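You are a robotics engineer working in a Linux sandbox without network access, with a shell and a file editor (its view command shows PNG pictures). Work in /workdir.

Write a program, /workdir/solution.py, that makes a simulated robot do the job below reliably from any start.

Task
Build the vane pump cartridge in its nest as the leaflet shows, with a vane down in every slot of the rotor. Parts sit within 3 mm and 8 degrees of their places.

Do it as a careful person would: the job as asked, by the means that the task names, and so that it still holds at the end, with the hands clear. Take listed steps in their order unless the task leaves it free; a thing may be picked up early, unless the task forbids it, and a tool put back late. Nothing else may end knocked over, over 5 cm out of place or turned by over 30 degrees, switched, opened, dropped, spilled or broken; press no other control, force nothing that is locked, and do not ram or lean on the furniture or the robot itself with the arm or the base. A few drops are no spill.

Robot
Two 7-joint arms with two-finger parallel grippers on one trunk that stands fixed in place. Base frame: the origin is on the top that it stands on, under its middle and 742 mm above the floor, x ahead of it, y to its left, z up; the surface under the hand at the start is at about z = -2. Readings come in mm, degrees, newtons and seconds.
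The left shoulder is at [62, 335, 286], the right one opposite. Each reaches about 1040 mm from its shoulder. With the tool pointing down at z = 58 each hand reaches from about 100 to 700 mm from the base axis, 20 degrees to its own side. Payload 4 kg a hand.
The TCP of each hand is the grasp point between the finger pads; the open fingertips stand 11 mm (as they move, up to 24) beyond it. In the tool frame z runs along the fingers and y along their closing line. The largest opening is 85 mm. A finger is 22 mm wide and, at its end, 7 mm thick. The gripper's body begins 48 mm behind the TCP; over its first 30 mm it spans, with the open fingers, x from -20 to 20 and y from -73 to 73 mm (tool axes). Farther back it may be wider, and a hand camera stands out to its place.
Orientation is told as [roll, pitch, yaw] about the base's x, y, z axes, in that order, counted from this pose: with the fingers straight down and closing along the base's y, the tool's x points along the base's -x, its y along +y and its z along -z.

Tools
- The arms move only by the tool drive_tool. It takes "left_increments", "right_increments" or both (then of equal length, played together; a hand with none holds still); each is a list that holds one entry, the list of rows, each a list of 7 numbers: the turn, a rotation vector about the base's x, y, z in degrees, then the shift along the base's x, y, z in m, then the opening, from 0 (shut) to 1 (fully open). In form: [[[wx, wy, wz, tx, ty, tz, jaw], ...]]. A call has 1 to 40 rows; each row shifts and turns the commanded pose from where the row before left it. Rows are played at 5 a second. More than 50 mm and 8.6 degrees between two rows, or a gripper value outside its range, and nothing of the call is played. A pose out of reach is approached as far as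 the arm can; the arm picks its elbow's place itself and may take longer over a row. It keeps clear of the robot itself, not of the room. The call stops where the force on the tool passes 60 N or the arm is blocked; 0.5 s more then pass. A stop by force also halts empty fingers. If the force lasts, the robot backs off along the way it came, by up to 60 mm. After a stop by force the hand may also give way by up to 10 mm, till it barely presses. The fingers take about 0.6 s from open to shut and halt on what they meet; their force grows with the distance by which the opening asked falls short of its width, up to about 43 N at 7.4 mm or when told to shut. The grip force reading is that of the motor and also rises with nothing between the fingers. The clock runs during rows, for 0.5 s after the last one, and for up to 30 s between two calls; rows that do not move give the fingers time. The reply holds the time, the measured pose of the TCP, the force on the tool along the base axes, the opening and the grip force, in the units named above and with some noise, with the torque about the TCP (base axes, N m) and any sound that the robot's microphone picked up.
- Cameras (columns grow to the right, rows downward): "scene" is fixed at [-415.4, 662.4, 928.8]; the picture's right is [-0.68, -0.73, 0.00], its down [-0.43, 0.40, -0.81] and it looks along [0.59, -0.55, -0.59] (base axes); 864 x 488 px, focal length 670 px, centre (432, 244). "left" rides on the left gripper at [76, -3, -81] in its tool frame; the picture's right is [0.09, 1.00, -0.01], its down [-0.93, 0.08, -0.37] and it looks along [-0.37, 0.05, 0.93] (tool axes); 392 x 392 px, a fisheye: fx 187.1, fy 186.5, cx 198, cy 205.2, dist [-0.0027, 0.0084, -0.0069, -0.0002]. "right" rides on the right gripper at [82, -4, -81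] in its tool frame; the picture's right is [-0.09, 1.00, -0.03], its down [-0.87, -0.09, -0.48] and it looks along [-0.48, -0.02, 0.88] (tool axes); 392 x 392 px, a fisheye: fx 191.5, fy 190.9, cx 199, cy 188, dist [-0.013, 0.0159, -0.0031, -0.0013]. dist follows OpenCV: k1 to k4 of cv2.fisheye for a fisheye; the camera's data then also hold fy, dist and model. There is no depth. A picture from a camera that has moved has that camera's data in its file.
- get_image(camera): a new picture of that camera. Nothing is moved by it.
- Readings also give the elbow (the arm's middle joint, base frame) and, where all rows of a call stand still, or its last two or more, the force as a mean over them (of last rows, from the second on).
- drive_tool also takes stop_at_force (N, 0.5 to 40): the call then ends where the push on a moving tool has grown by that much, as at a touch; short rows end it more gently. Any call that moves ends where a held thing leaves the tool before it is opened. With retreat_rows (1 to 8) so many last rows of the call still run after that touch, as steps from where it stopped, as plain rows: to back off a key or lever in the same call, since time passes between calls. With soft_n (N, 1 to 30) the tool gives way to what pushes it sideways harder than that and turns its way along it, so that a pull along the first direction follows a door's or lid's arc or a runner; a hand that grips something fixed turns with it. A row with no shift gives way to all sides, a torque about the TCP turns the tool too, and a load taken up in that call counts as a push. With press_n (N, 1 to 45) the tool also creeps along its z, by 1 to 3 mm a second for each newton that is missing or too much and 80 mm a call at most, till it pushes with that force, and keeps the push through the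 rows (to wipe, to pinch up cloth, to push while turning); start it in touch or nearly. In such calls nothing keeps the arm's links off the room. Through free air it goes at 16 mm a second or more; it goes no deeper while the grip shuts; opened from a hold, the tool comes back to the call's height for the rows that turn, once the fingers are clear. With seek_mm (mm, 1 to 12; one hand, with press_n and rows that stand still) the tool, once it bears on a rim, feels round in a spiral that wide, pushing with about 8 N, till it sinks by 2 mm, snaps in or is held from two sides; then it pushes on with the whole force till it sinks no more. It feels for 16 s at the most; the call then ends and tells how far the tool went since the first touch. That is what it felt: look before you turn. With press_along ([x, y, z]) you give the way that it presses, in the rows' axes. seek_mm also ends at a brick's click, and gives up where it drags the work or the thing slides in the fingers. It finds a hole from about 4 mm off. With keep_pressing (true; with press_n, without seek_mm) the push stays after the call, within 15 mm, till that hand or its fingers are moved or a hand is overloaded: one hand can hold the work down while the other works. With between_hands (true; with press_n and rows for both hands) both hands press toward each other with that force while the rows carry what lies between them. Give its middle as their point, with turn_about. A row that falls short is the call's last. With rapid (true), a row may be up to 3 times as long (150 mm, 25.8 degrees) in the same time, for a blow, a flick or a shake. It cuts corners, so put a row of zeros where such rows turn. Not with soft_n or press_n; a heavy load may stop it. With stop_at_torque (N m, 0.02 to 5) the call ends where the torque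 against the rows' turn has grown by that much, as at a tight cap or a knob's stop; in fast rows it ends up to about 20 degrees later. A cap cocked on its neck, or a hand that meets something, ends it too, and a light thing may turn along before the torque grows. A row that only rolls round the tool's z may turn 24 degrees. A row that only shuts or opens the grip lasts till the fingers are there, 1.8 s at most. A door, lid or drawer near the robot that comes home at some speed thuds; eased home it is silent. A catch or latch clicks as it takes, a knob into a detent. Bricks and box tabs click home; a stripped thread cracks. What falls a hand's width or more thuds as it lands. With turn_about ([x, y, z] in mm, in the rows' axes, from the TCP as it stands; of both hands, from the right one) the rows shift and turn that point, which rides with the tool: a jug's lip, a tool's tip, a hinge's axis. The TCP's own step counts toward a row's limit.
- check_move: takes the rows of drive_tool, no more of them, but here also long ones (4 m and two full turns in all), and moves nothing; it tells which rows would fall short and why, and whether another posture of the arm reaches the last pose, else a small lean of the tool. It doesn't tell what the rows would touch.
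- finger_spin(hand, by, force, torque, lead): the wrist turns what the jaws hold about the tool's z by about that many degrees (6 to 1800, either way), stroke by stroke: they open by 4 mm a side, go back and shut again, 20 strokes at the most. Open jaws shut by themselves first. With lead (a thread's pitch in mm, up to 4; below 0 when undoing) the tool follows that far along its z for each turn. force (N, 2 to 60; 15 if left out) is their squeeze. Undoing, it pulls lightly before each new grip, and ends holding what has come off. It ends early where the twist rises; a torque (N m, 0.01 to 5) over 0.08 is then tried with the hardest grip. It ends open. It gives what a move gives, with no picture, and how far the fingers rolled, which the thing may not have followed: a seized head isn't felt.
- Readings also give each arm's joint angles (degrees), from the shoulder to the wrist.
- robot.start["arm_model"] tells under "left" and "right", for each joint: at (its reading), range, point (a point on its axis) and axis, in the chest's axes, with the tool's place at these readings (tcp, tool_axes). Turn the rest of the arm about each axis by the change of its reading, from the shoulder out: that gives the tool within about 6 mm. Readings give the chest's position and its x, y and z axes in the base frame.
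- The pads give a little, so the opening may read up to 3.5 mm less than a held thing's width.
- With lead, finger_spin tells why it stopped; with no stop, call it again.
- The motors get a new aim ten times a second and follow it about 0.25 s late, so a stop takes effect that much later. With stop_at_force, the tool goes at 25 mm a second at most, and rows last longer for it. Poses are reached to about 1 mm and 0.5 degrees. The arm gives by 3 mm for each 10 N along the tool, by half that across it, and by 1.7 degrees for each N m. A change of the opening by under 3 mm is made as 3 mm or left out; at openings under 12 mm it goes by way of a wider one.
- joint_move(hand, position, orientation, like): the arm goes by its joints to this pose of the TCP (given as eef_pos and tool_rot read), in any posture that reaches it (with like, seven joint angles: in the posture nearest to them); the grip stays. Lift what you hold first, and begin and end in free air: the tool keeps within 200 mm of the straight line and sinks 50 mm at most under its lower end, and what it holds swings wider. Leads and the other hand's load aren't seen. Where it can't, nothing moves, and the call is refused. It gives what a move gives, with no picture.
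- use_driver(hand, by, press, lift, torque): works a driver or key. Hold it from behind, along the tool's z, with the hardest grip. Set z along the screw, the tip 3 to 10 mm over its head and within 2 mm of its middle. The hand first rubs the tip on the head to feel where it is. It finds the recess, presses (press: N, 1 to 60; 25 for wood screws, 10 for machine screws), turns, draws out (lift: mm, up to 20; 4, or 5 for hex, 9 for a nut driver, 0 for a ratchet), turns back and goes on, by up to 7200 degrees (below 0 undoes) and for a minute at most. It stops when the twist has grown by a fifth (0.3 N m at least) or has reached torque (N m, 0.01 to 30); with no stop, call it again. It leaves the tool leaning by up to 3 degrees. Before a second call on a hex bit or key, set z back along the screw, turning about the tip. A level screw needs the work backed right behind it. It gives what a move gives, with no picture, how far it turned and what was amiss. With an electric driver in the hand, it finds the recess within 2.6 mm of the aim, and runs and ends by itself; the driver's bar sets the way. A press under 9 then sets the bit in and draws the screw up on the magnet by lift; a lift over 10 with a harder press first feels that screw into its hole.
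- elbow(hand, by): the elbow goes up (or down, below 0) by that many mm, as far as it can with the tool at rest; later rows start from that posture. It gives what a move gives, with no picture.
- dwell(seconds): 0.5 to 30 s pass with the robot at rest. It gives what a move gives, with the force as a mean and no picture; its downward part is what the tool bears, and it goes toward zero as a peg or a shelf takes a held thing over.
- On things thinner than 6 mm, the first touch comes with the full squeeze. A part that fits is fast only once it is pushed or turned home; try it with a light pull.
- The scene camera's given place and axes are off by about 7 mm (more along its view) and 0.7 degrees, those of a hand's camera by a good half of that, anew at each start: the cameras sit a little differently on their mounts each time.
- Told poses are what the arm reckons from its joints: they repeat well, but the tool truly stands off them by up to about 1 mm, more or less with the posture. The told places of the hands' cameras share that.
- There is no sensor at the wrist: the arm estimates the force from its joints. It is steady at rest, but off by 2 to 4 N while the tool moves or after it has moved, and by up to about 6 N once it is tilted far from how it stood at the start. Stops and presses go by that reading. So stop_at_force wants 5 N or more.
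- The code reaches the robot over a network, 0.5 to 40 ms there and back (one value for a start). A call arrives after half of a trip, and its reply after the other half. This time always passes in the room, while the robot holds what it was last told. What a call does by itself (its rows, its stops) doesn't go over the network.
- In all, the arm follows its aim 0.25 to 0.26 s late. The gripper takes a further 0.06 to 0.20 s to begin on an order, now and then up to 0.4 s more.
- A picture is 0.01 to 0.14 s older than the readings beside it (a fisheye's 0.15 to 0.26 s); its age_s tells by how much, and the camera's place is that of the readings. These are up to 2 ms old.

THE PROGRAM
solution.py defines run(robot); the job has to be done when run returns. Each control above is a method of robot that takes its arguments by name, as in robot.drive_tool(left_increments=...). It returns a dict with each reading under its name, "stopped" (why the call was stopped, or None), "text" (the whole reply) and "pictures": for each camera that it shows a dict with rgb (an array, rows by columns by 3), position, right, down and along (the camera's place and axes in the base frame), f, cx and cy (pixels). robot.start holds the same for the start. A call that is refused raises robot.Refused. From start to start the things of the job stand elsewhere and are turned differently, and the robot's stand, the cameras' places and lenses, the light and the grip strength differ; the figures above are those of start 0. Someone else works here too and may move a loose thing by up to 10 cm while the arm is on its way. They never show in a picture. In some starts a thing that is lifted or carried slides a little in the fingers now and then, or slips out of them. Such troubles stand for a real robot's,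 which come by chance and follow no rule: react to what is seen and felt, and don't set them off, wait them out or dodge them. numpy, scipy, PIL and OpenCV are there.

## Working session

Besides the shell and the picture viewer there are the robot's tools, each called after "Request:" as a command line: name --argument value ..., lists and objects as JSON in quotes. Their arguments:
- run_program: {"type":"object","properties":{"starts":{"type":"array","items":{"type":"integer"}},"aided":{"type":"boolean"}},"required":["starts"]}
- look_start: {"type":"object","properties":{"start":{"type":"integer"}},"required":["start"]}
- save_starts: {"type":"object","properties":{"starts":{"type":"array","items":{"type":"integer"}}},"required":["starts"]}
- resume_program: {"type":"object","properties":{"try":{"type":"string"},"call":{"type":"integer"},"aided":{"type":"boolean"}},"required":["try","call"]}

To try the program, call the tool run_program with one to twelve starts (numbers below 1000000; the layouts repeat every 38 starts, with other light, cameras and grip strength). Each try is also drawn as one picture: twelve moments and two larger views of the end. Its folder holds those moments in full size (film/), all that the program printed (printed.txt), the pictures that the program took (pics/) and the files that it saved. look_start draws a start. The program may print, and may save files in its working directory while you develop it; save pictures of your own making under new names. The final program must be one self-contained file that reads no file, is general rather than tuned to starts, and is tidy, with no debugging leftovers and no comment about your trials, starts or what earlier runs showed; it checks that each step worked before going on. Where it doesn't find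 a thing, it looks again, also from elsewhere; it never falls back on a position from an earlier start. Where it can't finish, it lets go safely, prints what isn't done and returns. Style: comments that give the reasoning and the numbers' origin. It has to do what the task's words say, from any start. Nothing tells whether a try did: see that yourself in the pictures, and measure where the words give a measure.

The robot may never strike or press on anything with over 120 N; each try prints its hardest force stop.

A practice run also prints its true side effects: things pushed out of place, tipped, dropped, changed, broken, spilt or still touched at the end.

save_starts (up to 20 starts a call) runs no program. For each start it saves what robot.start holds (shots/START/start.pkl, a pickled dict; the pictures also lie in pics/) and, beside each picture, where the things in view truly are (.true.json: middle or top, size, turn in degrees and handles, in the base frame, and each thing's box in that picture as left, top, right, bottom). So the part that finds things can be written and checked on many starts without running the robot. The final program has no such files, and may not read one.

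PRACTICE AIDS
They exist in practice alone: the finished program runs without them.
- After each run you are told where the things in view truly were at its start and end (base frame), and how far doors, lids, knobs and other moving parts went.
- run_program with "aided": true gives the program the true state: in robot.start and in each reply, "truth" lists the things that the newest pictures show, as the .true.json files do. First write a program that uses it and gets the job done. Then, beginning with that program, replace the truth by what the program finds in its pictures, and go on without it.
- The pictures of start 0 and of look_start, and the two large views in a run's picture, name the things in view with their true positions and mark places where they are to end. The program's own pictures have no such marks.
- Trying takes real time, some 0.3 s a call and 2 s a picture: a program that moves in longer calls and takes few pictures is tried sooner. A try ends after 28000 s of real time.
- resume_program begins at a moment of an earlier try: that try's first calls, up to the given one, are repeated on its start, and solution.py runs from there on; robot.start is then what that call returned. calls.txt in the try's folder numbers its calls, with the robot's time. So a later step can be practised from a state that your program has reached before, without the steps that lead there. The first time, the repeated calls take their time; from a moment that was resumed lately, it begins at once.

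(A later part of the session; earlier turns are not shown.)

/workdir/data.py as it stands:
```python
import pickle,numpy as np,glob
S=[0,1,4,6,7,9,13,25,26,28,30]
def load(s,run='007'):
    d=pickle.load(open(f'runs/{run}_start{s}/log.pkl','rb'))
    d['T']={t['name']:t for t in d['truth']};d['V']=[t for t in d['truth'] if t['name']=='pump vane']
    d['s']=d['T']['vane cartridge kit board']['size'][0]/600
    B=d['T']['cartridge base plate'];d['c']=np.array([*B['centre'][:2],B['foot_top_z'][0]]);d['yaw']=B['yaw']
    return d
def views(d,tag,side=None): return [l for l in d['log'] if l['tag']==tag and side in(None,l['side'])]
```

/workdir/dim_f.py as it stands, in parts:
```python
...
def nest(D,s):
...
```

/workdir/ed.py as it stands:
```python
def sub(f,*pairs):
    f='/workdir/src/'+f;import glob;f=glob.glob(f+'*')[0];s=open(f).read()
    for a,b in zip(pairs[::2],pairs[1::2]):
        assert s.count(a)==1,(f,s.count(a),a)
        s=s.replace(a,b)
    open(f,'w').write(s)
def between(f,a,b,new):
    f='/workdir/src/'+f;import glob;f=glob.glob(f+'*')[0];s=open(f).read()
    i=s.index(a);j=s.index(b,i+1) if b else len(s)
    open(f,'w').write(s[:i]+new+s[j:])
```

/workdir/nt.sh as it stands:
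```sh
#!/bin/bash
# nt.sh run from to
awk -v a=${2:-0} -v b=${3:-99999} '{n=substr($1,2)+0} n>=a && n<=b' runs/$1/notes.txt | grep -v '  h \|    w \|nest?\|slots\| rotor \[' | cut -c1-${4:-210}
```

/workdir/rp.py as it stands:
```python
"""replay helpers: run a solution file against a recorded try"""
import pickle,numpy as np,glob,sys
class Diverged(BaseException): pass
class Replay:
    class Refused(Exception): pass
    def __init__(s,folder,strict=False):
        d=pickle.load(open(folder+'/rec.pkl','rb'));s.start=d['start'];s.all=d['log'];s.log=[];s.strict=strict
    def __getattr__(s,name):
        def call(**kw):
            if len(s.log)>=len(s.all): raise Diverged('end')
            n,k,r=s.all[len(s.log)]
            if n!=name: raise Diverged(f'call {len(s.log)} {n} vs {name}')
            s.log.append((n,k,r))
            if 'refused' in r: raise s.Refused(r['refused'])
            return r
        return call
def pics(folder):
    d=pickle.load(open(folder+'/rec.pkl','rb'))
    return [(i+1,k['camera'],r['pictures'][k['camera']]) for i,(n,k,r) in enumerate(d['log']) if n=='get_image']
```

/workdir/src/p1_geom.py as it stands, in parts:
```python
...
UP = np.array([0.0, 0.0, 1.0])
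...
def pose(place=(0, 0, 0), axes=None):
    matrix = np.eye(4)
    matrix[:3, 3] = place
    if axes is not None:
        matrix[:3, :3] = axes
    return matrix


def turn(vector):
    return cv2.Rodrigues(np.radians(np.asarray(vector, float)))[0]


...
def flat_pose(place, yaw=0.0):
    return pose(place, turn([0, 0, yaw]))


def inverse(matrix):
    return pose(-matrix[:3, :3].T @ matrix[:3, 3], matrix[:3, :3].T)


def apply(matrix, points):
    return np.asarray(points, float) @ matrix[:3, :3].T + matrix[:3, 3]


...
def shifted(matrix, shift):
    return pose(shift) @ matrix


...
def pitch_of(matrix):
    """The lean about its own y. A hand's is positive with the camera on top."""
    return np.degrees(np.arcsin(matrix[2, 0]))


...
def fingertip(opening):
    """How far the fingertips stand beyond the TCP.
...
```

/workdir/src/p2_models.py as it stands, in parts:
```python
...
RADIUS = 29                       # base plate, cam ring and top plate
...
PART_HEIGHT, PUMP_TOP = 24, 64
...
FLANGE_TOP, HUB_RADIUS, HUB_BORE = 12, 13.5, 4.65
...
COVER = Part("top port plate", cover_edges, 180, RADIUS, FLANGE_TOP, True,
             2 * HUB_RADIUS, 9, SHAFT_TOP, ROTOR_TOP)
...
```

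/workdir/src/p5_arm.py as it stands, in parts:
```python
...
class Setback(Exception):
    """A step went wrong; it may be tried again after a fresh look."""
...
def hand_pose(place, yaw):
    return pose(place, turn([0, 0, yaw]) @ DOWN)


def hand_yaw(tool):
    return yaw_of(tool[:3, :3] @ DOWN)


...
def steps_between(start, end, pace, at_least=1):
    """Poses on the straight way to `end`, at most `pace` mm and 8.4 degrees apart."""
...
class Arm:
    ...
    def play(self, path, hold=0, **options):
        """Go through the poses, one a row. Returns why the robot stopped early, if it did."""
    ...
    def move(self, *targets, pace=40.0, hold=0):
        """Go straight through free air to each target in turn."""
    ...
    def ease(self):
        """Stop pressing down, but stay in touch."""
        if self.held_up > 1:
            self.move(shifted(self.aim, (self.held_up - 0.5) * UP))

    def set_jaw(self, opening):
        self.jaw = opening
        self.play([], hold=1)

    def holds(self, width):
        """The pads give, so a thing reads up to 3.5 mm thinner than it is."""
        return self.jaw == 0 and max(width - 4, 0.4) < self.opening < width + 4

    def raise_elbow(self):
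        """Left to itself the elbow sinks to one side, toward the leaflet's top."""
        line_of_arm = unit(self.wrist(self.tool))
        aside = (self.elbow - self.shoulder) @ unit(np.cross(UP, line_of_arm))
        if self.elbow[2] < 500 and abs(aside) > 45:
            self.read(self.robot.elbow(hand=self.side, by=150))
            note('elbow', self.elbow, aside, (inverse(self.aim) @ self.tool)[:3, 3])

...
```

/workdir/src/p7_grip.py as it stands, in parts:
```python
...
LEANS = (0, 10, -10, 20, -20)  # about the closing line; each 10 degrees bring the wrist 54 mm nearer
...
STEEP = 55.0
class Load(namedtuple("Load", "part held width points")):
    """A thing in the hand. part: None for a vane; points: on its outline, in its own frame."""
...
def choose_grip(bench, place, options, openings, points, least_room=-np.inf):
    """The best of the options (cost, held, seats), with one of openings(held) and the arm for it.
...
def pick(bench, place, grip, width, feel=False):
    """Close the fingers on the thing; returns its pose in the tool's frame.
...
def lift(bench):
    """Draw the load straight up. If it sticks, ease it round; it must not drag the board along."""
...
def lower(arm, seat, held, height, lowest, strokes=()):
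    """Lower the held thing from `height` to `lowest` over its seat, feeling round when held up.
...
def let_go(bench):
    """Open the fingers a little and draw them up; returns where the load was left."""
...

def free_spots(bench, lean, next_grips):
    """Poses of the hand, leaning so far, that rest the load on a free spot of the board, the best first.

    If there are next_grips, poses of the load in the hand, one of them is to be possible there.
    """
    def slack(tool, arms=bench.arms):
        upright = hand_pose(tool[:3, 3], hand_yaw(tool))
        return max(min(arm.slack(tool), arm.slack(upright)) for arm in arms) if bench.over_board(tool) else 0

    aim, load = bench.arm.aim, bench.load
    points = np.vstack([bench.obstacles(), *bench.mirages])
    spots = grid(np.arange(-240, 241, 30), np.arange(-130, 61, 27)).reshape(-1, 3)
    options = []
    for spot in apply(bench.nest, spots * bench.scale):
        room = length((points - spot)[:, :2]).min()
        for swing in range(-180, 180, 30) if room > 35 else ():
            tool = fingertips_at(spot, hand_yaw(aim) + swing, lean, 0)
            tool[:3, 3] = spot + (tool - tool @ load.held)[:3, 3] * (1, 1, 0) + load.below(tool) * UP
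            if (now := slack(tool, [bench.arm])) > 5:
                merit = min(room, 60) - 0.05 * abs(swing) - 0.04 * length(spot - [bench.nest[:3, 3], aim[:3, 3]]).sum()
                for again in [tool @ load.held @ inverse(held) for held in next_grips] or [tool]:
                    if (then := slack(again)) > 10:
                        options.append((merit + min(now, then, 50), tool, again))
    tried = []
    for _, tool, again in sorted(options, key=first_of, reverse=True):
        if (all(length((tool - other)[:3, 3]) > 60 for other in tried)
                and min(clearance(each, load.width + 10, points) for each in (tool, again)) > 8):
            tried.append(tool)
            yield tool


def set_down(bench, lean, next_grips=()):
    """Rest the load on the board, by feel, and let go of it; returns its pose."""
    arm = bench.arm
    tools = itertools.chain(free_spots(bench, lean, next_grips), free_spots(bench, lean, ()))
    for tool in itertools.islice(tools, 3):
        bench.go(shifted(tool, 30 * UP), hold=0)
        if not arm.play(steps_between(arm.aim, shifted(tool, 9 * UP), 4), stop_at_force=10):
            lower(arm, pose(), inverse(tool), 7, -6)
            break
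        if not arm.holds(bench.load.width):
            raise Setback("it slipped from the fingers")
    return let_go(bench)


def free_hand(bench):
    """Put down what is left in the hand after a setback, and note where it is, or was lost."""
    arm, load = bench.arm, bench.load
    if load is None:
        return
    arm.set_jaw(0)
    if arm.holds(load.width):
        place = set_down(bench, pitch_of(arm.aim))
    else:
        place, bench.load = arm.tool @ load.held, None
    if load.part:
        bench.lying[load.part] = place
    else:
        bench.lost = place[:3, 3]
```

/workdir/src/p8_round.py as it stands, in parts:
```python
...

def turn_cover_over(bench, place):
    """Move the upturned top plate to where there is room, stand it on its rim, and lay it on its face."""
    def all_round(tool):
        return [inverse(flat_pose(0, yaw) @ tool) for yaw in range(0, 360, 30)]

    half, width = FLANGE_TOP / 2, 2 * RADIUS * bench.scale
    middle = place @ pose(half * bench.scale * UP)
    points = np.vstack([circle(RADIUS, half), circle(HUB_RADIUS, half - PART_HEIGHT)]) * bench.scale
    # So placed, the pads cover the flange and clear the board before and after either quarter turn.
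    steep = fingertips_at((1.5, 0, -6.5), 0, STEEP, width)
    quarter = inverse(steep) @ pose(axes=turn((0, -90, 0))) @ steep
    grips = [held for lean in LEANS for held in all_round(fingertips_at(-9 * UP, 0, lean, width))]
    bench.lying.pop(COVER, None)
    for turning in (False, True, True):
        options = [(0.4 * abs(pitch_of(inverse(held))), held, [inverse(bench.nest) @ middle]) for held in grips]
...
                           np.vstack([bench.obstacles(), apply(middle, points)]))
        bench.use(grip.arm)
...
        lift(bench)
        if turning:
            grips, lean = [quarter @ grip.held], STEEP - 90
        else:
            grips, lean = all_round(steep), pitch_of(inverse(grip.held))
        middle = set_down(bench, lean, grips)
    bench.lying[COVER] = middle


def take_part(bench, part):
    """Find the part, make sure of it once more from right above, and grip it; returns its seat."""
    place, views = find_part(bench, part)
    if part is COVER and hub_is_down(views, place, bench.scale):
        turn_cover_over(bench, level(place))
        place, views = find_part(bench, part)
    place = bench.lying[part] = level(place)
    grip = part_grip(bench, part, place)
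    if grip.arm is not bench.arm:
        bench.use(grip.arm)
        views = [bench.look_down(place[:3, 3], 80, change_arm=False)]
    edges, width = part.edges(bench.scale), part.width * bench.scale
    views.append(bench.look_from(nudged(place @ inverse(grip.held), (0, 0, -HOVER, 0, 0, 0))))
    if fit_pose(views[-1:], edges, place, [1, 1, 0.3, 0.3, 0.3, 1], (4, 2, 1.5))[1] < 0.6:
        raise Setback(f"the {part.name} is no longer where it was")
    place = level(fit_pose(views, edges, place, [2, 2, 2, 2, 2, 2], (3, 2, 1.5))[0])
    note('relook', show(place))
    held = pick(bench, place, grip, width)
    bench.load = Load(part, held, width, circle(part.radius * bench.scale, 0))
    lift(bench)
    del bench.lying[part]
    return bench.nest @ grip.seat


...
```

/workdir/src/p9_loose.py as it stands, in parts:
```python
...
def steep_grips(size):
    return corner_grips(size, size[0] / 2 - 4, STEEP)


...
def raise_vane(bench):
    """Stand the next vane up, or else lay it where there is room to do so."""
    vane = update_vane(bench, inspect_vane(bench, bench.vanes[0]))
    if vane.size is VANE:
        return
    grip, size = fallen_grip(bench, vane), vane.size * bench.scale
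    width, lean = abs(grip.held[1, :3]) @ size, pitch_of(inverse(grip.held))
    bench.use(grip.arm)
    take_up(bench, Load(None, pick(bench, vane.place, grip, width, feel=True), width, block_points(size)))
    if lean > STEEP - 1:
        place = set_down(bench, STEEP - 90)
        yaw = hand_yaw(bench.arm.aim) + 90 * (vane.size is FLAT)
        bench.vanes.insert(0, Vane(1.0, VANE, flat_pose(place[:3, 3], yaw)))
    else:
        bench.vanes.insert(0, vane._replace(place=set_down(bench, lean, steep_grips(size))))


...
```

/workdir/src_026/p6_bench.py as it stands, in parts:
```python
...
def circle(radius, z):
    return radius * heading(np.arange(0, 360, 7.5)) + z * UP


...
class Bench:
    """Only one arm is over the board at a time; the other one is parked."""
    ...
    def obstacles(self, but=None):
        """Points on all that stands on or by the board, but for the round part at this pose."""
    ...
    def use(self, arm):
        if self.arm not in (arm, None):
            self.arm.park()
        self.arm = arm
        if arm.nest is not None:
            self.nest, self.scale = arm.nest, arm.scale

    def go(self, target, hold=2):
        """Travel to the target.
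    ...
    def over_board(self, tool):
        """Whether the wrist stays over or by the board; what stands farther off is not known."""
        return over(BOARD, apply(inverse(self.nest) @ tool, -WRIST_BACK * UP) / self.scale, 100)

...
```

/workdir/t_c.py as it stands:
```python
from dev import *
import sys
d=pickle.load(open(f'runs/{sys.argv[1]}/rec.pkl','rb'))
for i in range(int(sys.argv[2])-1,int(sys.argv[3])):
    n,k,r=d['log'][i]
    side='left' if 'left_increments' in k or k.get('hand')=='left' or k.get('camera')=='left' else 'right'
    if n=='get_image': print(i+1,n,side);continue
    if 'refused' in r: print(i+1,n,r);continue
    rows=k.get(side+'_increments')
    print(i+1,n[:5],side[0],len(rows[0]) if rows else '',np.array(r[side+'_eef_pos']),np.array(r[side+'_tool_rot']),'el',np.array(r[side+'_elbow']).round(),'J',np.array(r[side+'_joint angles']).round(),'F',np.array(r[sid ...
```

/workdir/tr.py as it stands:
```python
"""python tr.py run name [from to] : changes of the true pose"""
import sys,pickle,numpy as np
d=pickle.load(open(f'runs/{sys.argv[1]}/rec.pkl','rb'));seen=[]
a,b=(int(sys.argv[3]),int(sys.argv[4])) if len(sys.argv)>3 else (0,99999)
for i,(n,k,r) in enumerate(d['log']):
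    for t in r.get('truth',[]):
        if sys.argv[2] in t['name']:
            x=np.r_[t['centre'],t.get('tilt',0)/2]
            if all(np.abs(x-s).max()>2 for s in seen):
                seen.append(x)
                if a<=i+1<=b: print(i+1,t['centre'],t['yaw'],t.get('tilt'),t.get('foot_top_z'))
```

```bash
cd /workdir && ./nt.sh 030_start308 0 75; python tr.py 030_start308 'top port'; python t_c.py 030_start308 36 62 | cut -c1-200
```

```text
[5] spot [[(0.23, [376, 58])]]
[5] measured top port plate [317.45 -12.69  38.73  -0.95  -1.2  -89.87] 0.8
[7] spot [[]]
[9] spot [[(0.24, [376, 57])]]
[13] spot [[(0.16, [377, 56])]]
[13] measured top port plate [375.89  57.31  22.62  -1.13   0.87  14.93] 0.81
[13] grip right room 4.54 open 72.94 lean 0.0 [ 0.    0.   10.15]
[16] picked 58.4 58.94 [0.08 0.   0.16] [-1.5  2.   1.1]
[27] grip left room 4.54 open 72.94 lean 55.0 [ 6.18  0.   16.65]
[37] picked 58.0 58.94 [-0.49  0.35  0.25] [-0.4 -2.4  2.4]
[39] elbow [387.1 416.1 536.2] 244.48 [0.06 0.31 0.44]
[56] grip left room 4.54 open 72.94 lean 145.0 [ 6.18  0.   16.65]
[63] elbow [100.1  44.  592.1] -274.74 [-0.22  0.12  0.22]
[67] picked 48.8 58.94 [ 0.21 -0.73  0.22] [ 3.8 -0.6  0. ]
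[69] SETBACK the fingers did not close on it
[70] elbow [181.   -0.  517.1] -188.54 [-0.53 -0.05  0.11]
cpu 43 mem 221
3 [375.0, 57.0, 21.0] -165.0 180 [9.0, 34.0]
17 [375.0, 57.0, 35.0] -165.0 180 [23.0, 47.0]
31 [349.0, 109.0, 21.0] -165.0 180 [9.0, 34.0]
38 [349.0, 109.0, 35.0] -165.0 180 [23.0, 48.0]
40 [349.0, 111.0, 95.0] -165.0 172 [77.0, 112.0]
41 [350.0, 115.0, 90.0] -167.0 156 [63.0, 117.0]
42 [351.0, 120.0, 88.0] -171.0 141 [53.0, 123.0]
43 [353.0, 126.0, 86.0] -176.0 125 [47.0, 126.0]
44 [376.0, 206.0, 86.0] 3.0 125 [46.0, 126.0]
45 [374.0, 201.0, 86.0] -3.0 111 [44.0, 128.0]
46 [373.0, 197.0, 88.0] -11.0 97 [47.0, 130.0]
47 [372.0, 194.0, 66.0] -15.0 90 [26.0, 107.0]
48 [372.0, 193.0, 45.0] -15.0 90 [5.0, 85.0]
50 [372.0, 194.0, 41.0] -15.0 90 [1.0, 81.0]
52 [372.0, 194.0, 38.0] -15.0 90 [-2.0, 79.0]
55 [368.0, 195.0, 39.0] -15.0 90 [1.0, 77.0]
56 [363.0, 196.0, 38.0] -16.0 90 [3.0, 73.0]
67 [366.0, 198.0, 39.0] -47.0 90 [2.0, 75.0]
68 [357.0, 208.0, 38.0] -47.0 90 [3.0, 73.0]
36 drive l 5 [353.8 127.1  32.8] [ 0.3 54.7 75.3] el [351. 610. 405.] J [-43.  74. -54. 121.   5.  25. 108.] F [-1. -2.  2.] o 73.2 
37 drive l 1 [353.9 127.1  32.8] [ 0.3 54.7 75.2] el [351. 610. 405.] J [-43.  74. -54. 121.   5.  25. 108.] F [-0. -2.  2.] o 58.0 
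38 drive l 2 [353.8 126.9  47. ] [ 0.2 54.5 75.2] el [346. 609. 418.] J [-43.  72. -55. 121.   5.  26. 107.] F [-1. -3. -3.] o 58.0 
39 elbow l  [353.8 126.6  47.1] [ 0.2 54.6 75.2] el [387. 416. 536.] J [-14.  54. -10. 122. -61.  50. 170.] F [-2. -3. -3.] o 58.0 
40 drive l 4 [354.2 127.4 108.3] [ 0.4 46.9 75.5] el [315. 376. 617.] J [ -9.  38.  -8. 124. -56.  50. 155.] F [-2. -2. -5.] o 58.0 
41 drive l 4 [353.8 127.5 108. ] [ 0.2 31.  75.3] el [261. 318. 655.] J [  5.  29.  -4. 125. -48.  41. 137.] F [-1. -2. -4.] o 58.0 
42 drive l 4 [353.5 126.9 108.4] [-0.2 15.4 75.2] el [208. 247. 671.] J [ 31.  24.  13. 124. -36.  37. 115.] F [ 1. -2. -2.] o 58.0 
43 drive l 4 [353.6 126.9 108.5] [ 0.1 -0.3 75.4] el [163. 174. 663.] J [ 58.  26.  32. 120. -21.  39.  92.] F [ 2. -0. -4.] o 58.0 
44 drive l 26 [375.3 205.1 108.4] [   0.1   -0.3 -104.7] el [159.  48. 583.] J [ 73.  44.  80. 125. -53.  59. -38.] F [ 0. -2. -6.] o 58.0 
45 drive l 4 [375.4 205.4 107.9] [   0.1  -14.3 -104.9] el [220. 106. 604.] J [ 56.  40.  71. 125. -58.  65. -25.] F [ 2.  0. -3.] o 58.0 
46 drive l 4 [375.8 205.6 108.5] [  -0.1  -28.4 -105. ] el [286. 159. 597.] J [ 39.  42.  62. 124. -61.  75. -14.] F [-1. -1. -4.] o 58.0 
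47 drive l 3 [375.  205.1  85.1] [   0.1  -35.4 -104.7] el [336. 179. 566.] J [ 30.  48.  56. 124. -66.  80.  -5.] F [-1. -1. -3.] o 58.0 
48 drive l 6 [375.2 204.7  63.7] [   0.1  -35.3 -104.7] el [351. 179. 550.] J [ 29.  50.  54. 124. -69.  78.  -2.] F [ 0. -1. -2.] o 58.0 
49 drive l 1 [375.4 205.3  62. ] [   0.1  -35.3 -104.8] el [353. 179. 548.] J [ 29.  51.  54. 124. -69.  78.  -2.] F [ 1. -2. -3.] o 58.0 
50 drive l 1 [375.2 205.2  59.9] [   0.1  -35.3 -104.8] el [354. 179. 547.] J [ 28.  51.  54. 124. -69.  78.  -2.] F [ 1. -1. -3.] o 58.0 
51 drive l 1 [375.2 205.1  57.8] [   0.1  -35.3 -104.8] el [355. 179. 545.] J [ 28.  51.  54. 124. -69.  78.  -2.] F [ 0. -1. -2.] o 58.0 
52 drive l 1 [375.5 204.9  57.1] [   0.2  -35.4 -104.8] el [356. 180. 544.] J [ 28.  51.  54. 124. -69.  78.  -2.] F [-0. -2.  1.] o 58.0 
53 drive l 1 [375.6 204.9  57.1] [   0.1  -35.4 -104.8] el [356. 180. 544.] J [ 28.  51.  54. 124. -69.  78.  -2.] F [-1. -2.  6.] o 58.0 
54 drive l 1 [375.5 204.9  57.1] [   0.1  -35.4 -104.8] el [356. 180. 545.] J [ 28.  51.  54. 124. -69.  78.  -2.] F [-0. -2.  1.] o 58.0 
55 drive l 1 [375.1 205.1  56. ] [   0.1  -35.4 -104.8] el [357. 180. 544.] J [ 28.  52.  53. 124. -70.  78.  -2.] F [-0. -2.  2.] o 68.8 
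56 drive l 3 [379.1 218.9  76.2] [   0.2  -35.4 -104.8] el [349. 191. 558.] J [ 27.  49.  55. 123. -66.  79.  -3.] F [-0. -3.  0.] o 68.8 
57 drive l 3 [379.3 218.  108.5] [   0.2  -28.1 -104.9] el [292. 164. 595.] J [ 37.  42.  62. 123. -61.  75. -12.] F [-1. -2.  1.] o 73.6 
58 drive l 4 [379.1 217.8 108.5] [   0.2  -14.3 -104.8] el [229. 116. 607.] J [ 54.  40.  70. 125. -57.  65. -24.] F [ 2. -1. -1.] o 73.6 
59 drive l 4 [379.5 217.8 108.6] [   0.1   -0.3 -104.7] el [170.  58. 588.] J [ 70.  43.  79. 125. -52.  59. -37.] F [ 1. -1. -0.] o 73.6 
60 drive l 4 [365.4 167.1 108.1] [   0.    -0.3 -104.7] el [131.  39. 582.] J [ 78.  44.  79. 123. -53.  60. -45.] F [ 1. -1. -1.] o 73.6 
61 drive l 4 [365.5 167.6 108.4] [   0.    15.3 -104.6] el [ 73. -18. 523.] J [ 90.  55.  84. 119. -46.  61. -59.] F [ 3. -2. -1.] o 73.6 
62 drive l 4 [365.7 167.2 108.2] [   0.3   31.2 -104.4] el [ 27. -58. 447.] J [ 97.  67.  86. 113. -40.  65. -72.] F [ 2. -1. -0.] o 73.6 
```

```bash
cd /workdir && python - <<'E'
from ed import *
between('p8','def turn_cover_over','def take_part','''def turn_cover_over(bench, place):
    """Stand the upturned top plate on its rim, take a new grip, and lay it on its face."""
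    def swing(angle):
        return pose(pivot, turn((0, angle, 0))) @ pose(-pivot)

    half, width = FLANGE_TOP / 2, 2 * RADIUS * bench.scale
    middle = place @ pose(half * bench.scale * UP)
    points = np.vstack([circle(RADIUS, half), circle(HUB_RADIUS, half - PART_HEIGHT)]) * bench.scale
    # With the flange's middle at this point of the tool, the pads clear the board all along.
    pivot = np.array([6.2, 0, fingertip(width) - 2.5])
    options = [(0.4 * abs(lean), inverse(hand_pose(0, yaw) @ pose(-pivot) @ swing(lean)), [inverse(bench.nest) @ middle])
               for yaw, lean in itertools.product(range(0, 360, 30), LEANS)]
    bench.lying.pop(COVER, None)
    grip = choose_grip(bench, middle, options, lambda _: (width + 7, width + 14),
                       np.vstack([bench.obstacles(), apply(middle, points)]))
    arm = grip.arm
    bench.use(arm)
    bench.load = Load(COVER, pick(bench, middle, grip, width), width, points)
    lift(bench)
    for lean in (pitch_of(arm.aim), STEEP - 90):
        held = swing(lean - STEEP) @ bench.load.held
        if not rest(bench, lean, [(arm, held)]):
            raise Setback(f"there is no room to turn the {COVER.name} over")
        arm.ease()
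        arm.set_jaw(width + 3)  # the fingers keep it from rolling away
        for _ in range(12):
            arm.raise_elbow()
            arm.move(arm.aim @ swing((STEEP - lean) / 12))
        arm.set_jaw(0)
        bench.load = bench.load._replace(held=held)
        lift(bench)
    bench.lying[COVER] = set_down(bench, STEEP - 90)


''')
between('p7','def free_spots','    aim, load = bench.arm.aim','''def free_spots(bench, lean, next_grips):
    """Poses of the hand, leaning so far, that rest the load on a free spot of the board, the best first.

    If there are next_grips (arm, pose of the load in its hand), one of them is to be possible there.
    """
    def slack(arm, tool):
        upright = hand_pose(tool[:3, 3], hand_yaw(tool))
        return min(arm.slack(tool), arm.slack(upright)) if bench.over_board(tool) else 0

''')
sub('p7',"(now := slack(tool, [bench.arm])) > 5","(now := slack(bench.arm, tool)) > 5",
'''                for again in [tool @ load.held @ inverse(held) for held in next_grips] or [tool]:
                    if (then := slack(again)) > 10:''','''                for arm, held in next_grips or [(bench.arm, load.held)]:
                    again = tool @ load.held @ inverse(held)
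                    if (then := slack(arm, again)) > 10:''')
between('p7','def set_down','def free_hand','''def rest(bench, lean, next_grips=()):
    """Rest the load on the board, by feel; returns whether a spot was found."""
    arm = bench.arm
    for tool in itertools.islice(free_spots(bench, lean, next_grips), 3):
        bench.go(shifted(tool, 30 * UP), hold=0)
        if not arm.play(steps_between(arm.aim, shifted(tool, 9 * UP), 4), stop_at_force=10):
            lower(arm, pose(), inverse(tool), 7, -6)
            return True
        if not arm.holds(bench.load.width):
            raise Setback("it slipped from the fingers")
    return False


def set_down(bench, lean, next_grips=()):
    """Put the load on the board, if possible where one of the next grips suits; returns its pose."""
    if not rest(bench, lean, next_grips):
        rest(bench, lean)
    return let_go(bench)


''')
sub('p9',"        bench.vanes.insert(0, vane._replace(place=set_down(bench, lean, steep_grips(size))))",
"        place = set_down(bench, lean, list(itertools.product(bench.arms, steep_grips(size))))\n        bench.vanes.insert(0, vane._replace(place=place))")
E
python rs.py 029_start308 136
```

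```text
step 10 arm right lost None load True []
```

Request:
resume_program --try "029_start308" --call 136 --aided true

```text
start 308: the program ran to its end; ended at 903 s after 656 calls; force stops 0; side effects: none; picture: runs/031_start308/film.png
truly, at the start (base frame, mm): slotted rotor middle [363.0, 224.0, 21.0], turned -75.0 degrees; cam ring middle [407.0, 59.0, 21.0], turned -113.0 degrees; pump vane middle [236.0, -125.0, 21.0], turned 1.0 degrees; pump vane middle [237.0, -171.0, 21.0], turned -179.0 degrees; pump vane middle [237.0, -216.0, 21.0], turned -179.0 degrees; pump vane middle [214.0, -258.0, 21.0], turned 178.0 degrees; top port plate middle [411.0, 139.0, 21.0], turned -25.0 degrees; vane cartridge leaflet middle [585.0, 134.0, 130.0], turned -89.0 degrees; cartridge base plate middle [316.0, -12.0, 38.0], turned -89.0 degrees; blue works t-shirt middle [693.0, -232.0, 36.0], its own corners (two of the hem, then the upper outer ends) [[638.0, -353.0, -1.0], [670.0, -277.0, -1.0], [760.0, -251.0, -2.0], [565.0, -301.0, -2.0]], the middle of its top edge [714.0, -113.0, -1.0], 14% lying open; vane cartridge kit board middle [271.0, -13.0, 8.0], turned -89.0 degrees
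truly, at the end (base frame, mm): 
truly, parts that move: cylinder spares box left side turns from 90 (shut) to 0 (open) degrees: 0 at the start, 0 to 0 on the way, 0 at the end; cylinder spares box left front ear turns from 90 (shut) to 0 (open) degrees: -0 at the start, -0 to -0 on the way, -0 at the end
Setback: there is no room to turn the top port plate over.
Setback: there is no room to turn the top port plate over.
Setback: there is no room to turn the top port plate over.
Setback: there is no room to turn the top port plate over.
Setback: there is no room to turn the top port plate over.
Setback: the right arm was stopped: stopped in row 3 (right hand): the held thing left the tool; the commanded pose is now the measured one.
Setback: the right arm was stopped: stopped in row 3 (right hand): the held thing left the tool; the commanded pose is now the measured one.
Setback: there is no room to turn the top port plate over.
Setback: there is no room to turn the top port plate over.
Setback: there is no room to turn the top port plate over.
Setback: there is no room to turn the top port plate over.
Setback: there is no room to turn the top port plate over.
Not done: the top port plate.
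```

```bash
cd /workdir && cat > t.py <<'E'
from dev import *
import json
class R: pass
for s in range(38):
    r=R();r.start=pickle.load(open(f'shots/{s}/start.pkl','rb'));b=Bench(r)
    T=[t for f in glob.glob(f'shots/{s}/pics/*.true.json') for d in [json.load(open(f))] for t in (d if isinstance(d,list) else d.get('things',d)) if t['name']=='cartridge base plate']
    if not T: print(s,'?');continue
    t=T[0];b.nest=flat_pose((*t['centre'][:2],t['centre'][2]-28),t['yaw']);b.surveys=1
    pivot=np.array([6.2,0,16.6]);swing=lambda a:pose(pivot,turn((0,a,0)))@pose(-pivot);out=[]
    for arm in b.arms:
        b.arm=arm
        for lean,Q in ((0,0),(-35,-90)):
            held=inverse(hand_pose(0,0)@pose(-pivot)@swing(lean))@pose(axes=turn((0,Q,0)))
            b.load=Load(COVER,held,58,np.vstack([circle(29,6),circle(13.5,-18)]))
            out.append(len(list(free_spots(b,lean,[(arm,swing(lean-55)@held)]))))
    print(s,b.nest[:2,3],round(t['yaw']),out)
E
time python t.py
```

```text
0 [317.  -1.] -91 [6, 3, 3, 1]
1 [385.  11.] -84 [7, 6, 6, 2]
2 [286.  -4.] -95 [6, 1, 2, 1]
3 [354. -35.] -97 [8, 5, 5, 2]
4 [316. -12.] -89 [6, 3, 3, 2]
5 [321. -13.] -96 [6, 3, 5, 1]
6 [ 520. -484.] 50 [0, 0, 11, 12]
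7 [332. -20.] -89 [7, 2, 4, 2]
8 [347. -19.] -97 [8, 6, 5, 1]
9 [341.  23.] -83 [8, 3, 5, 2]
10 [329.  37.] -83 [9, 2, 5, 1]
11 [327.  33.] -84 [7, 3, 4, 1]
12 [343. -17.] -96 [8, 5, 5, 1]
13 [663.  47.] 96 [0, 1, 4, 1]
14 [675.   6.] 91 [0, 1, 5, 2]
15 [380.  -7.] -92 [9, 7, 4, 1]
16 [276.  -2.] -84 [3, 0, 1, 1]
17 [685.  30.] 94 [0, 1, 4, 1]
18 [322. -13.] -90 [5, 2, 4, 1]
19 [332.  31.] -88 [8, 3, 4, 2]
20 [323.  -5.] -87 [8, 3, 5, 2]
21 [328.   1.] -89 [6, 2, 4, 2]
22 [342.  15.] -86 [7, 3, 6, 2]
23 [321.  -3.] -88 [7, 3, 4, 2]
24 [357. -26.] -91 [7, 5, 6, 1]
25 [347.  -6.] -92 [7, 4, 4, 1]
26 [335. -29.] -93 [7, 3, 6, 1]
27 [343.  15.] -87 [8, 5, 5, 2]
28 [351.   2.] -88 [7, 5, 5, 2]
29 [349.  47.] -83 [8, 3, 5, 2]
30 [317. -49.] -96 [6, 3, 6, 2]
31 [334. -41.] -95 [6, 3, 6, 2]
32 [323. -19.] -90 [5, 2, 4, 1]
33 [374.   4.] -85 [8, 6, 6, 2]
34 [354. -24.] -92 [9, 4, 5, 1]
35 [306. -25.] -94 [5, 3, 1, 1]
36 [333. -32.] -96 [7, 3, 6, 2]
37 [326.  13.] -84 [7, 3, 3, 2]
real	0m30.120s
user	0m28.646s
sys	0m0.188s
```

```bash
cd /workdir && ls && wc -l src/* && ./nt.sh 031_start308 0 2000 | tail -40
```

```text
base_lib.py
cal0.pkl
cal1.pkl
cal2.pkl
cam.py
data.py
dev.py
dim_f.py
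dim_nest.py
dim_p.py
e1.py
e10.py
e11.py
e12.py
e2.py
e3.py
e4.py
e5.py
e6.py
e7.py
e8.py
e9.py
e_one.py
ed.py
errs.py
ev.py
extract.py
fin.py
hook.py
inhand.py
leaf.py
mk.sh
mont.py
notes.txt
nt.sh
pics
plan.py
rec.py
rp.py
rs.py
runs
shots
solution.py
src
src_013
src_016
src_022
src_024
src_026
start0
survey.py
t.py
t5.pkl
t_c.py
t_f1.py
t_f2.py
t_f3.py
t_f4.py
t_f5.py
t_j.py
t_m1.py
t_m2.py
t_m3.py
t_m3r.py
t_n1.py
t_p1.py
t_p1r.py
t_p2.py
t_p2r.py
t_p3.py
t_p4.py
t_p4r.py
t_p5.py
t_r1.py
t_r2.py
t_s1.py
t_s2.py
t_v1.py
t_v10.py
t_v2.py
t_v3.py
t_v4.py
t_v5.py
t_v6.py
t_v7.py
t_v8.py
t_v9.py
tr.py
v
vw.py
x_mask.py
x_sup.py
    12 src/doc.txt
   432 src/p1_geom.py
   166 src/p2_models.py
   144 src/p3_find.py
   238 src/p4_parts.py
   227 src/p5_arm.py
   216 src/p6_bench.py
   200 src/p7_grip.py
   152 src/p8_round.py
   140 src/p9_loose.py
   140 src/pa_vanes.py
    66 src/pb_run.py
  2133 total
[344] seated? top port plate [ 0.03 -0.04 -2.32 -0.76  0.48  0.24] 0.35
[348] spot [[(0.15, [238, 171])]]
[348] measured top port plate [240.61 171.01  22.89  -2.52   0.67  48.3 ] 0.8
[348] grip right room 4.54 open 72.94 lean 0.0 [ 6.2  -0.   16.65]
[351] picked 58.8 58.94 [ 0.46 -0.22  0.11] [-2.3 -1.2  2.8]
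[373] elbow [ 336.9 -109.1  512.2] -94.53 [-0.11 -0.41  0.49]
[376] SETBACK there is no room to turn the top port plate over
[404] seated? top port plate [ 0.79 -1.36 -1.88 -4.47  1.64 -2.26] 0.29
[408] spot [[(0.18, [238, 171])]]
[408] measured top port plate [238.48 169.83  22.42  -1.06   0.99  48.75] 0.82
[408] grip right room 4.54 open 72.94 lean 10.0 [ 6.2   0.   16.65]
[411] picked 58.4 58.94 [-0.32 -0.56 -0.03] [-1.2 -1.8  2.5]
[436] SETBACK there is no room to turn the top port plate over
[438] elbow [ 350.1 -118.   505.1] -60.81 [-0.03 -0.21  0.13]
[466] seated? top port plate [ 1.49 -0.4  -3.62 -0.4  -2.16 -0.21] 0.29
[470] spot [[(0.17, [240, 171])]]
[470] measured top port plate [239.83 170.23  21.87  -1.25   1.51  79.65] 0.63
[472] spot [[(0.26, [238, 171])]]
[476] spot [[(0.16, [238, 173])]]
[476] measured top port plate [238.7  170.39  22.5   -1.07   1.33  79.67] 0.81
[476] grip right room 4.54 open 72.94 lean 10.0 [ 6.2   0.   16.65]
[479] picked 58.4 58.94 [ 0.06 -0.21  0.33] [-0.9 -1.3  3.1]
[503] SETBACK there is no room to turn the top port plate over
[505] elbow [ 349.2 -115.   503.1] -58.94 [-0.28 -0.22  0.13]
[533] seated? top port plate [ 0.43 -1.27 -6.8  -3.71 -0.55 -0.71] 0.38
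[537] spot [[(0.18, [239, 168])]]
[537] measured top port plate [239.02 169.74  22.64  -0.92   1.3  109.2 ] 0.87
[537] grip right room 4.54 open 72.94 lean 10.0 [ 6.2   0.   16.65]
[540] picked 58.8 58.94 [-0.    0.01 -0.15] [-2.1 -1.   1.2]
[564] SETBACK there is no room to turn the top port plate over
[566] elbow [ 347.  -114.   504.9] -55.58 [ 0.17 -0.27  0.08]
[594] seated? top port plate [ 1.21  0.71 -2.67  0.77  0.24  0.49] 0.32
[598] spot [[(0.18, [240, 170])]]
[598] measured top port plate [239.16 170.11  22.92  -0.47   1.65 138.96] 0.82
[598] grip right room 4.54 open 72.94 lean 10.0 [ 6.2  -0.   16.65]
[601] picked 58.4 58.94 [ 0.13 -0.2  -0.15] [-1.4  0.5  1.8]
[625] SETBACK there is no room to turn the top port plate over
[645] elbow [ 345.  -111.2  504.2] -52.94 [ 0.43 -0.42 -0.26]
[654] seated? top port plate [ 1.64  0.92 -4.84  2.56 -3.67  0.76] 0.32
cpu 18 mem 170
```

```bash
cd /workdir && cat src/p8_round.py src/pb_run.py src/doc.txt
```

```text
# ---------------------------------------------------------------------------
# The round parts
# ---------------------------------------------------------------------------

def note_parts(bench, view, part):
    """Note where a view shows this part and the later ones; returns the places suggested for it."""
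    parts = PARTS[PARTS.index(part):]
    found = [spot_part(view, other, bench.nest, bench.scale) for other in parts]
    note('spot', [[(round(float(a), 2), b[:2, 3].astype(int).tolist()) for a, b in f] for f in found])
    for other, places in zip(parts, found):
        if places and (other not in bench.lying or places[0][0] > 0.2):
            bench.lying[other] = places[0][1]
    return [place for _, place in found[0]]


def find_part(bench, part):
    """Search the board for the part and measure it from close by: (pose, views)."""
    def guesses():
        if part in bench.lying:
            yield bench.lying.pop(part)
        for x, y in ((-170, 0), (0, 30), (190, 30), (190, -120), (0, -120), (-220, -120), (-260, 60)):
            yield from note_parts(bench, bench.look_down(bench.on_board(x, y), 160), part)[:2]
        yield bench.nest

    for guess in guesses():
        by_nest = length((guess - bench.nest)[:2, 3]) < 60  # there it may have come to rest on the pins
        heights = np.arange(0, SHAFT_TOP + 1, 8) if by_nest else np.array([0, -BOARD_THICK])
        views = bench.look_twice(guess[:3, 3], 110 if by_nest else 80)
        note_parts(bench, views[0], part)
        place, share = measure_part(views, part, guess[:3, 3], bench.nest[2, 3] + heights * bench.scale,
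                                    bench.scale)
        note('measured', part.name, show(place), share)
        if share > 0.7 and is_bronze(views[0], place, part, bench.scale) == part.bronze:
            return place, views
    raise Setback(f"the {part.name} is nowhere to be seen")


def level(place):
    """A part that stands within the error of measurement of upright, stands upright."""
    if tilt_of(place) > 4:
        return place
    return flat_pose(apply(place, 20 * UP) - 20 * UP, yaw_of(place))


def part_grip(bench, part, place):
    width, options = part.width * bench.scale, []
    for yaw, lean in itertools.product(np.arange(0, 360, 15.0), LEANS):
        # The fingertips' lower corners stay at the same depth, however the hand leans.
        z = (PART_HEIGHT - part.depth) * bench.scale + 11 * np.sin(np.radians(abs(lean)))
        # With the rotor, the fingers have to come down clear of the dowels.
        seats = [flat_pose(part.seat * bench.scale * UP, turned) for turned in range(0, 360, part.symmetry)
                 if part is not ROTOR or abs(wrap(yaw + turned, 180)) <= 45]
        # The camera sees the holes best between the fingers.
        cost = 0.06 * abs(wrap(yaw, part.symmetry)) + 0.4 * abs(lean)
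        options.append((cost, inverse(fingertips_at(z * UP, yaw, lean, width)), seats))
    rim = apply(place, circle(part.width / 2, PART_HEIGHT) * bench.scale)
    return choose_grip(bench, place, options, lambda _: (width + 7, width + 14),
                       np.vstack([bench.obstacles(but=place), rim]))


def turn_cover_over(bench, place):
    """Stand the upturned top plate on its rim, take a new grip, and lay it on its face."""
    def swing(angle):
        return pose(pivot, turn((0, angle, 0))) @ pose(-pivot)

    half, width = FLANGE_TOP / 2, 2 * RADIUS * bench.scale
    middle = place @ pose(half * bench.scale * UP)
    points = np.vstack([circle(RADIUS, half), circle(HUB_RADIUS, half - PART_HEIGHT)]) * bench.scale
    # With the flange's middle at this point of the tool, the pads clear the board all along.
    pivot = np.array([6.2, 0, fingertip(width) - 2.5])
    options = [(0.4 * abs(lean), inverse(hand_pose(0, yaw) @ pose(-pivot) @ swing(lean)), [inverse(bench.nest) @ middle])
               for yaw, lean in itertools.product(range(0, 360, 30), LEANS)]
    bench.lying.pop(COVER, None)
    grip = choose_grip(bench, middle, options, lambda _: (width + 7, width + 14),
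                       np.vstack([bench.obstacles(), apply(middle, points)]))
    arm = grip.arm
    bench.use(arm)
    bench.load = Load(COVER, pick(bench, middle, grip, width), width, points)
    lift(bench)
    for lean in (pitch_of(arm.aim), STEEP - 90):
        held = swing(lean - STEEP) @ bench.load.held
        if not rest(bench, lean, [(arm, held)]):
            raise Setback(f"there is no room to turn the {COVER.name} over")
        arm.ease()
        arm.set_jaw(width + 3)  # the fingers keep it from rolling away
        for _ in range(12):
            arm.raise_elbow()
            arm.move(arm.aim @ swing((STEEP - lean) / 12))
        arm.set_jaw(0)
        bench.load = bench.load._replace(held=held)
        lift(bench)
    bench.lying[COVER] = set_down(bench, STEEP - 90)


def take_part(bench, part):
    """Find the part, make sure of it once more from right above, and grip it; returns its seat."""
    place, views = find_part(bench, part)
    if part is COVER and hub_is_down(views, place, bench.scale):
        turn_cover_over(bench, level(place))
        place, views = find_part(bench, part)
    place = bench.lying[part] = level(place)
    grip = part_grip(bench, part, place)
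    if grip.arm is not bench.arm:
        bench.use(grip.arm)
        views = [bench.look_down(place[:3, 3], 80, change_arm=False)]
    edges, width = part.edges(bench.scale), part.width * bench.scale
    views.append(bench.look_from(nudged(place @ inverse(grip.held), (0, 0, -HOVER, 0, 0, 0))))
    if fit_pose(views[-1:], edges, place, [1, 1, 0.3, 0.3, 0.3, 1], (4, 2, 1.5))[1] < 0.6:
        raise Setback(f"the {part.name} is no longer where it was")
    place = level(fit_pose(views, edges, place, [2, 2, 2, 2, 2, 2], (3, 2, 1.5))[0])
    note('relook', show(place))
    held = pick(bench, place, grip, width)
    bench.load = Load(part, held, width, circle(part.radius * bench.scale, 0))
    lift(bench)
    del bench.lying[part]
    return bench.nest @ grip.seat


def put_in_part(bench, part):
    seat = take_part(bench, part)
    arm, held = bench.arm, bench.load.held
    above = shifted(seat, (PUMP_TOP + 4 - part.seat) * bench.scale * UP) @ inverse(held)
    # A part that fell onto the pins' tops could tumble and roll away, so it is turned beside the nest.
    bench.go(arm.within_reach(shifted(above, 90 * unit((arm.aim - above)[:3, 3] * (1, 1, 0)))), hold=0)
    bench.go(above)
    # Widening half circles, with a twist to and fro for the dowels and the shaft's square.
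    strokes = [[(*radius * heading(angle)[:2], radius * np.sin(np.radians(1.5 * angle)))
                for angle in first + np.array([60.0, 120, 180])]
               for radius in (0.8, 1.6, 2.4, 3.2, 4.0) for first in (0, 180)]
    # Within 8 mm of its seat it is on all of its pins.
    if lower(arm, seat, held, (part.meets - part.seat) * bench.scale + 4, 6, strokes) > 8:
        raise Setback(f"the {part.name} does not go onto its pins")
    arm.play(steps_between(arm.aim, shifted(arm.aim, -14 * UP), 2), stop_at_force=15)
    note('pressed', (inverse(seat) @ arm.tool @ held)[:3, 3], arm.force)
    bench.lying[part] = let_go(bench)


def part_is_in(bench, part):
    """Whether the camera shows the part on its seat."""
    views = bench.look_twice(bench.nest[:3, 3], 100, change_arm=False)
    track_nest(bench, views[0])
    seat, edges = shifted(bench.nest, part.seat * bench.scale * UP), part.edges(bench.scale)
    edges.posts += [np.subtract(pin, (0, 0, 0, part.seat, part.seat)) * bench.scale for pin in PINS]
    place, share = fit_pose(views, edges, seat, [2, 2, 3, 1, 1, 3], (3, 2, 1.5))
    off = inverse(seat) @ place
    note('seated?', part.name, show(off), share)
    if share > 0.6 and length(off[:3, 3]) < 2.7 and length(turn_vector(off[:3, :3])) < 7:
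        bench.lying.pop(part, None)
        return True
    return False


# ---------------------------------------------------------------------------
# The job
# ---------------------------------------------------------------------------

ATTEMPTS = 12

# The leaflet's steps, after the base plate, which stands in the nest: (name, do, check, what).
STEPS = ([("the " + part.name, put_in_part, part_is_in, part) for part in (ROTOR, RING)]
         + [(f"vane {count}", put_in_vane, vanes_are_in, count) for count in range(1, 9)]
         + [("the " + COVER.name, put_in_part, part_is_in, COVER)])


def attempt(bench, action, *what):
    """Begin the action with an empty hand; returns its result, or None after a setback."""
    try:
        free_hand(bench)
        if bench.arm and bench.arm.flipped:
            bench.arm.park()
        if bench.lost is not None:
            seek_lost_vane(bench)
        return action(bench, *what)
    except (Setback, bench.robot.Refused) as setback:
        print(f"Setback: {setback}.")
        note('SETBACK', setback)
        bench.setbacks += 1
        return None


def get_ready(bench):
    """Find the nest and let each arm that reaches it measure it; returns whether one did."""
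    if not any(attempt(bench, find_nest) for _ in range(3)):
        return False
    near = [arm for arm in bench.arms if length(bench.nest[:2, 3] - arm.shoulder[:2]) < REACH[1] + 60]
    bench.arms = [arm for arm in near if any(attempt(bench, measure_nest, arm) for _ in range(3))]
    return bool(bench.arms)


def build(bench):
    """Go through the steps in their order; returns the names of those not done."""
    done = 0
    if get_ready(bench):
        for _, put_in, is_in, what in STEPS:
            for _ in range(ATTEMPTS):
                attempt(bench, put_in, what)
                if attempt(bench, is_in, what):
                    break
            else:
                break
            done += 1
    return [step[0] for step in STEPS[done:]]


def withdraw(bench):
    if bench.arm is not None:
        bench.arm.park()
    return True


def run(robot):
    bench = Bench(robot)
    missing = build(bench)
    if not any(attempt(bench, withdraw) for _ in range(3)):
        print("The arm could not be parked.")
    print(f"Not done: {', '.join(missing)}." if missing else "The cartridge is built.")
"""Builds the vane pump cartridge in its nest.

The leaflet's order is: base plate (it stands in the nest), rotor, cam ring, four
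vanes on the leaflet's side, the other four, top port plate with its hub up.

The nest is first found by its colours. Each arm then measures it from several
sides, which also gives the kit's size and the true seat of the hand's camera.
Parts are found by matching models of their edges to the hand camera's pictures,
are looked at again just before they are gripped, and are lowered by feel. Each
step is checked in a picture; one that has failed is begun again with a fresh look.
"""
```

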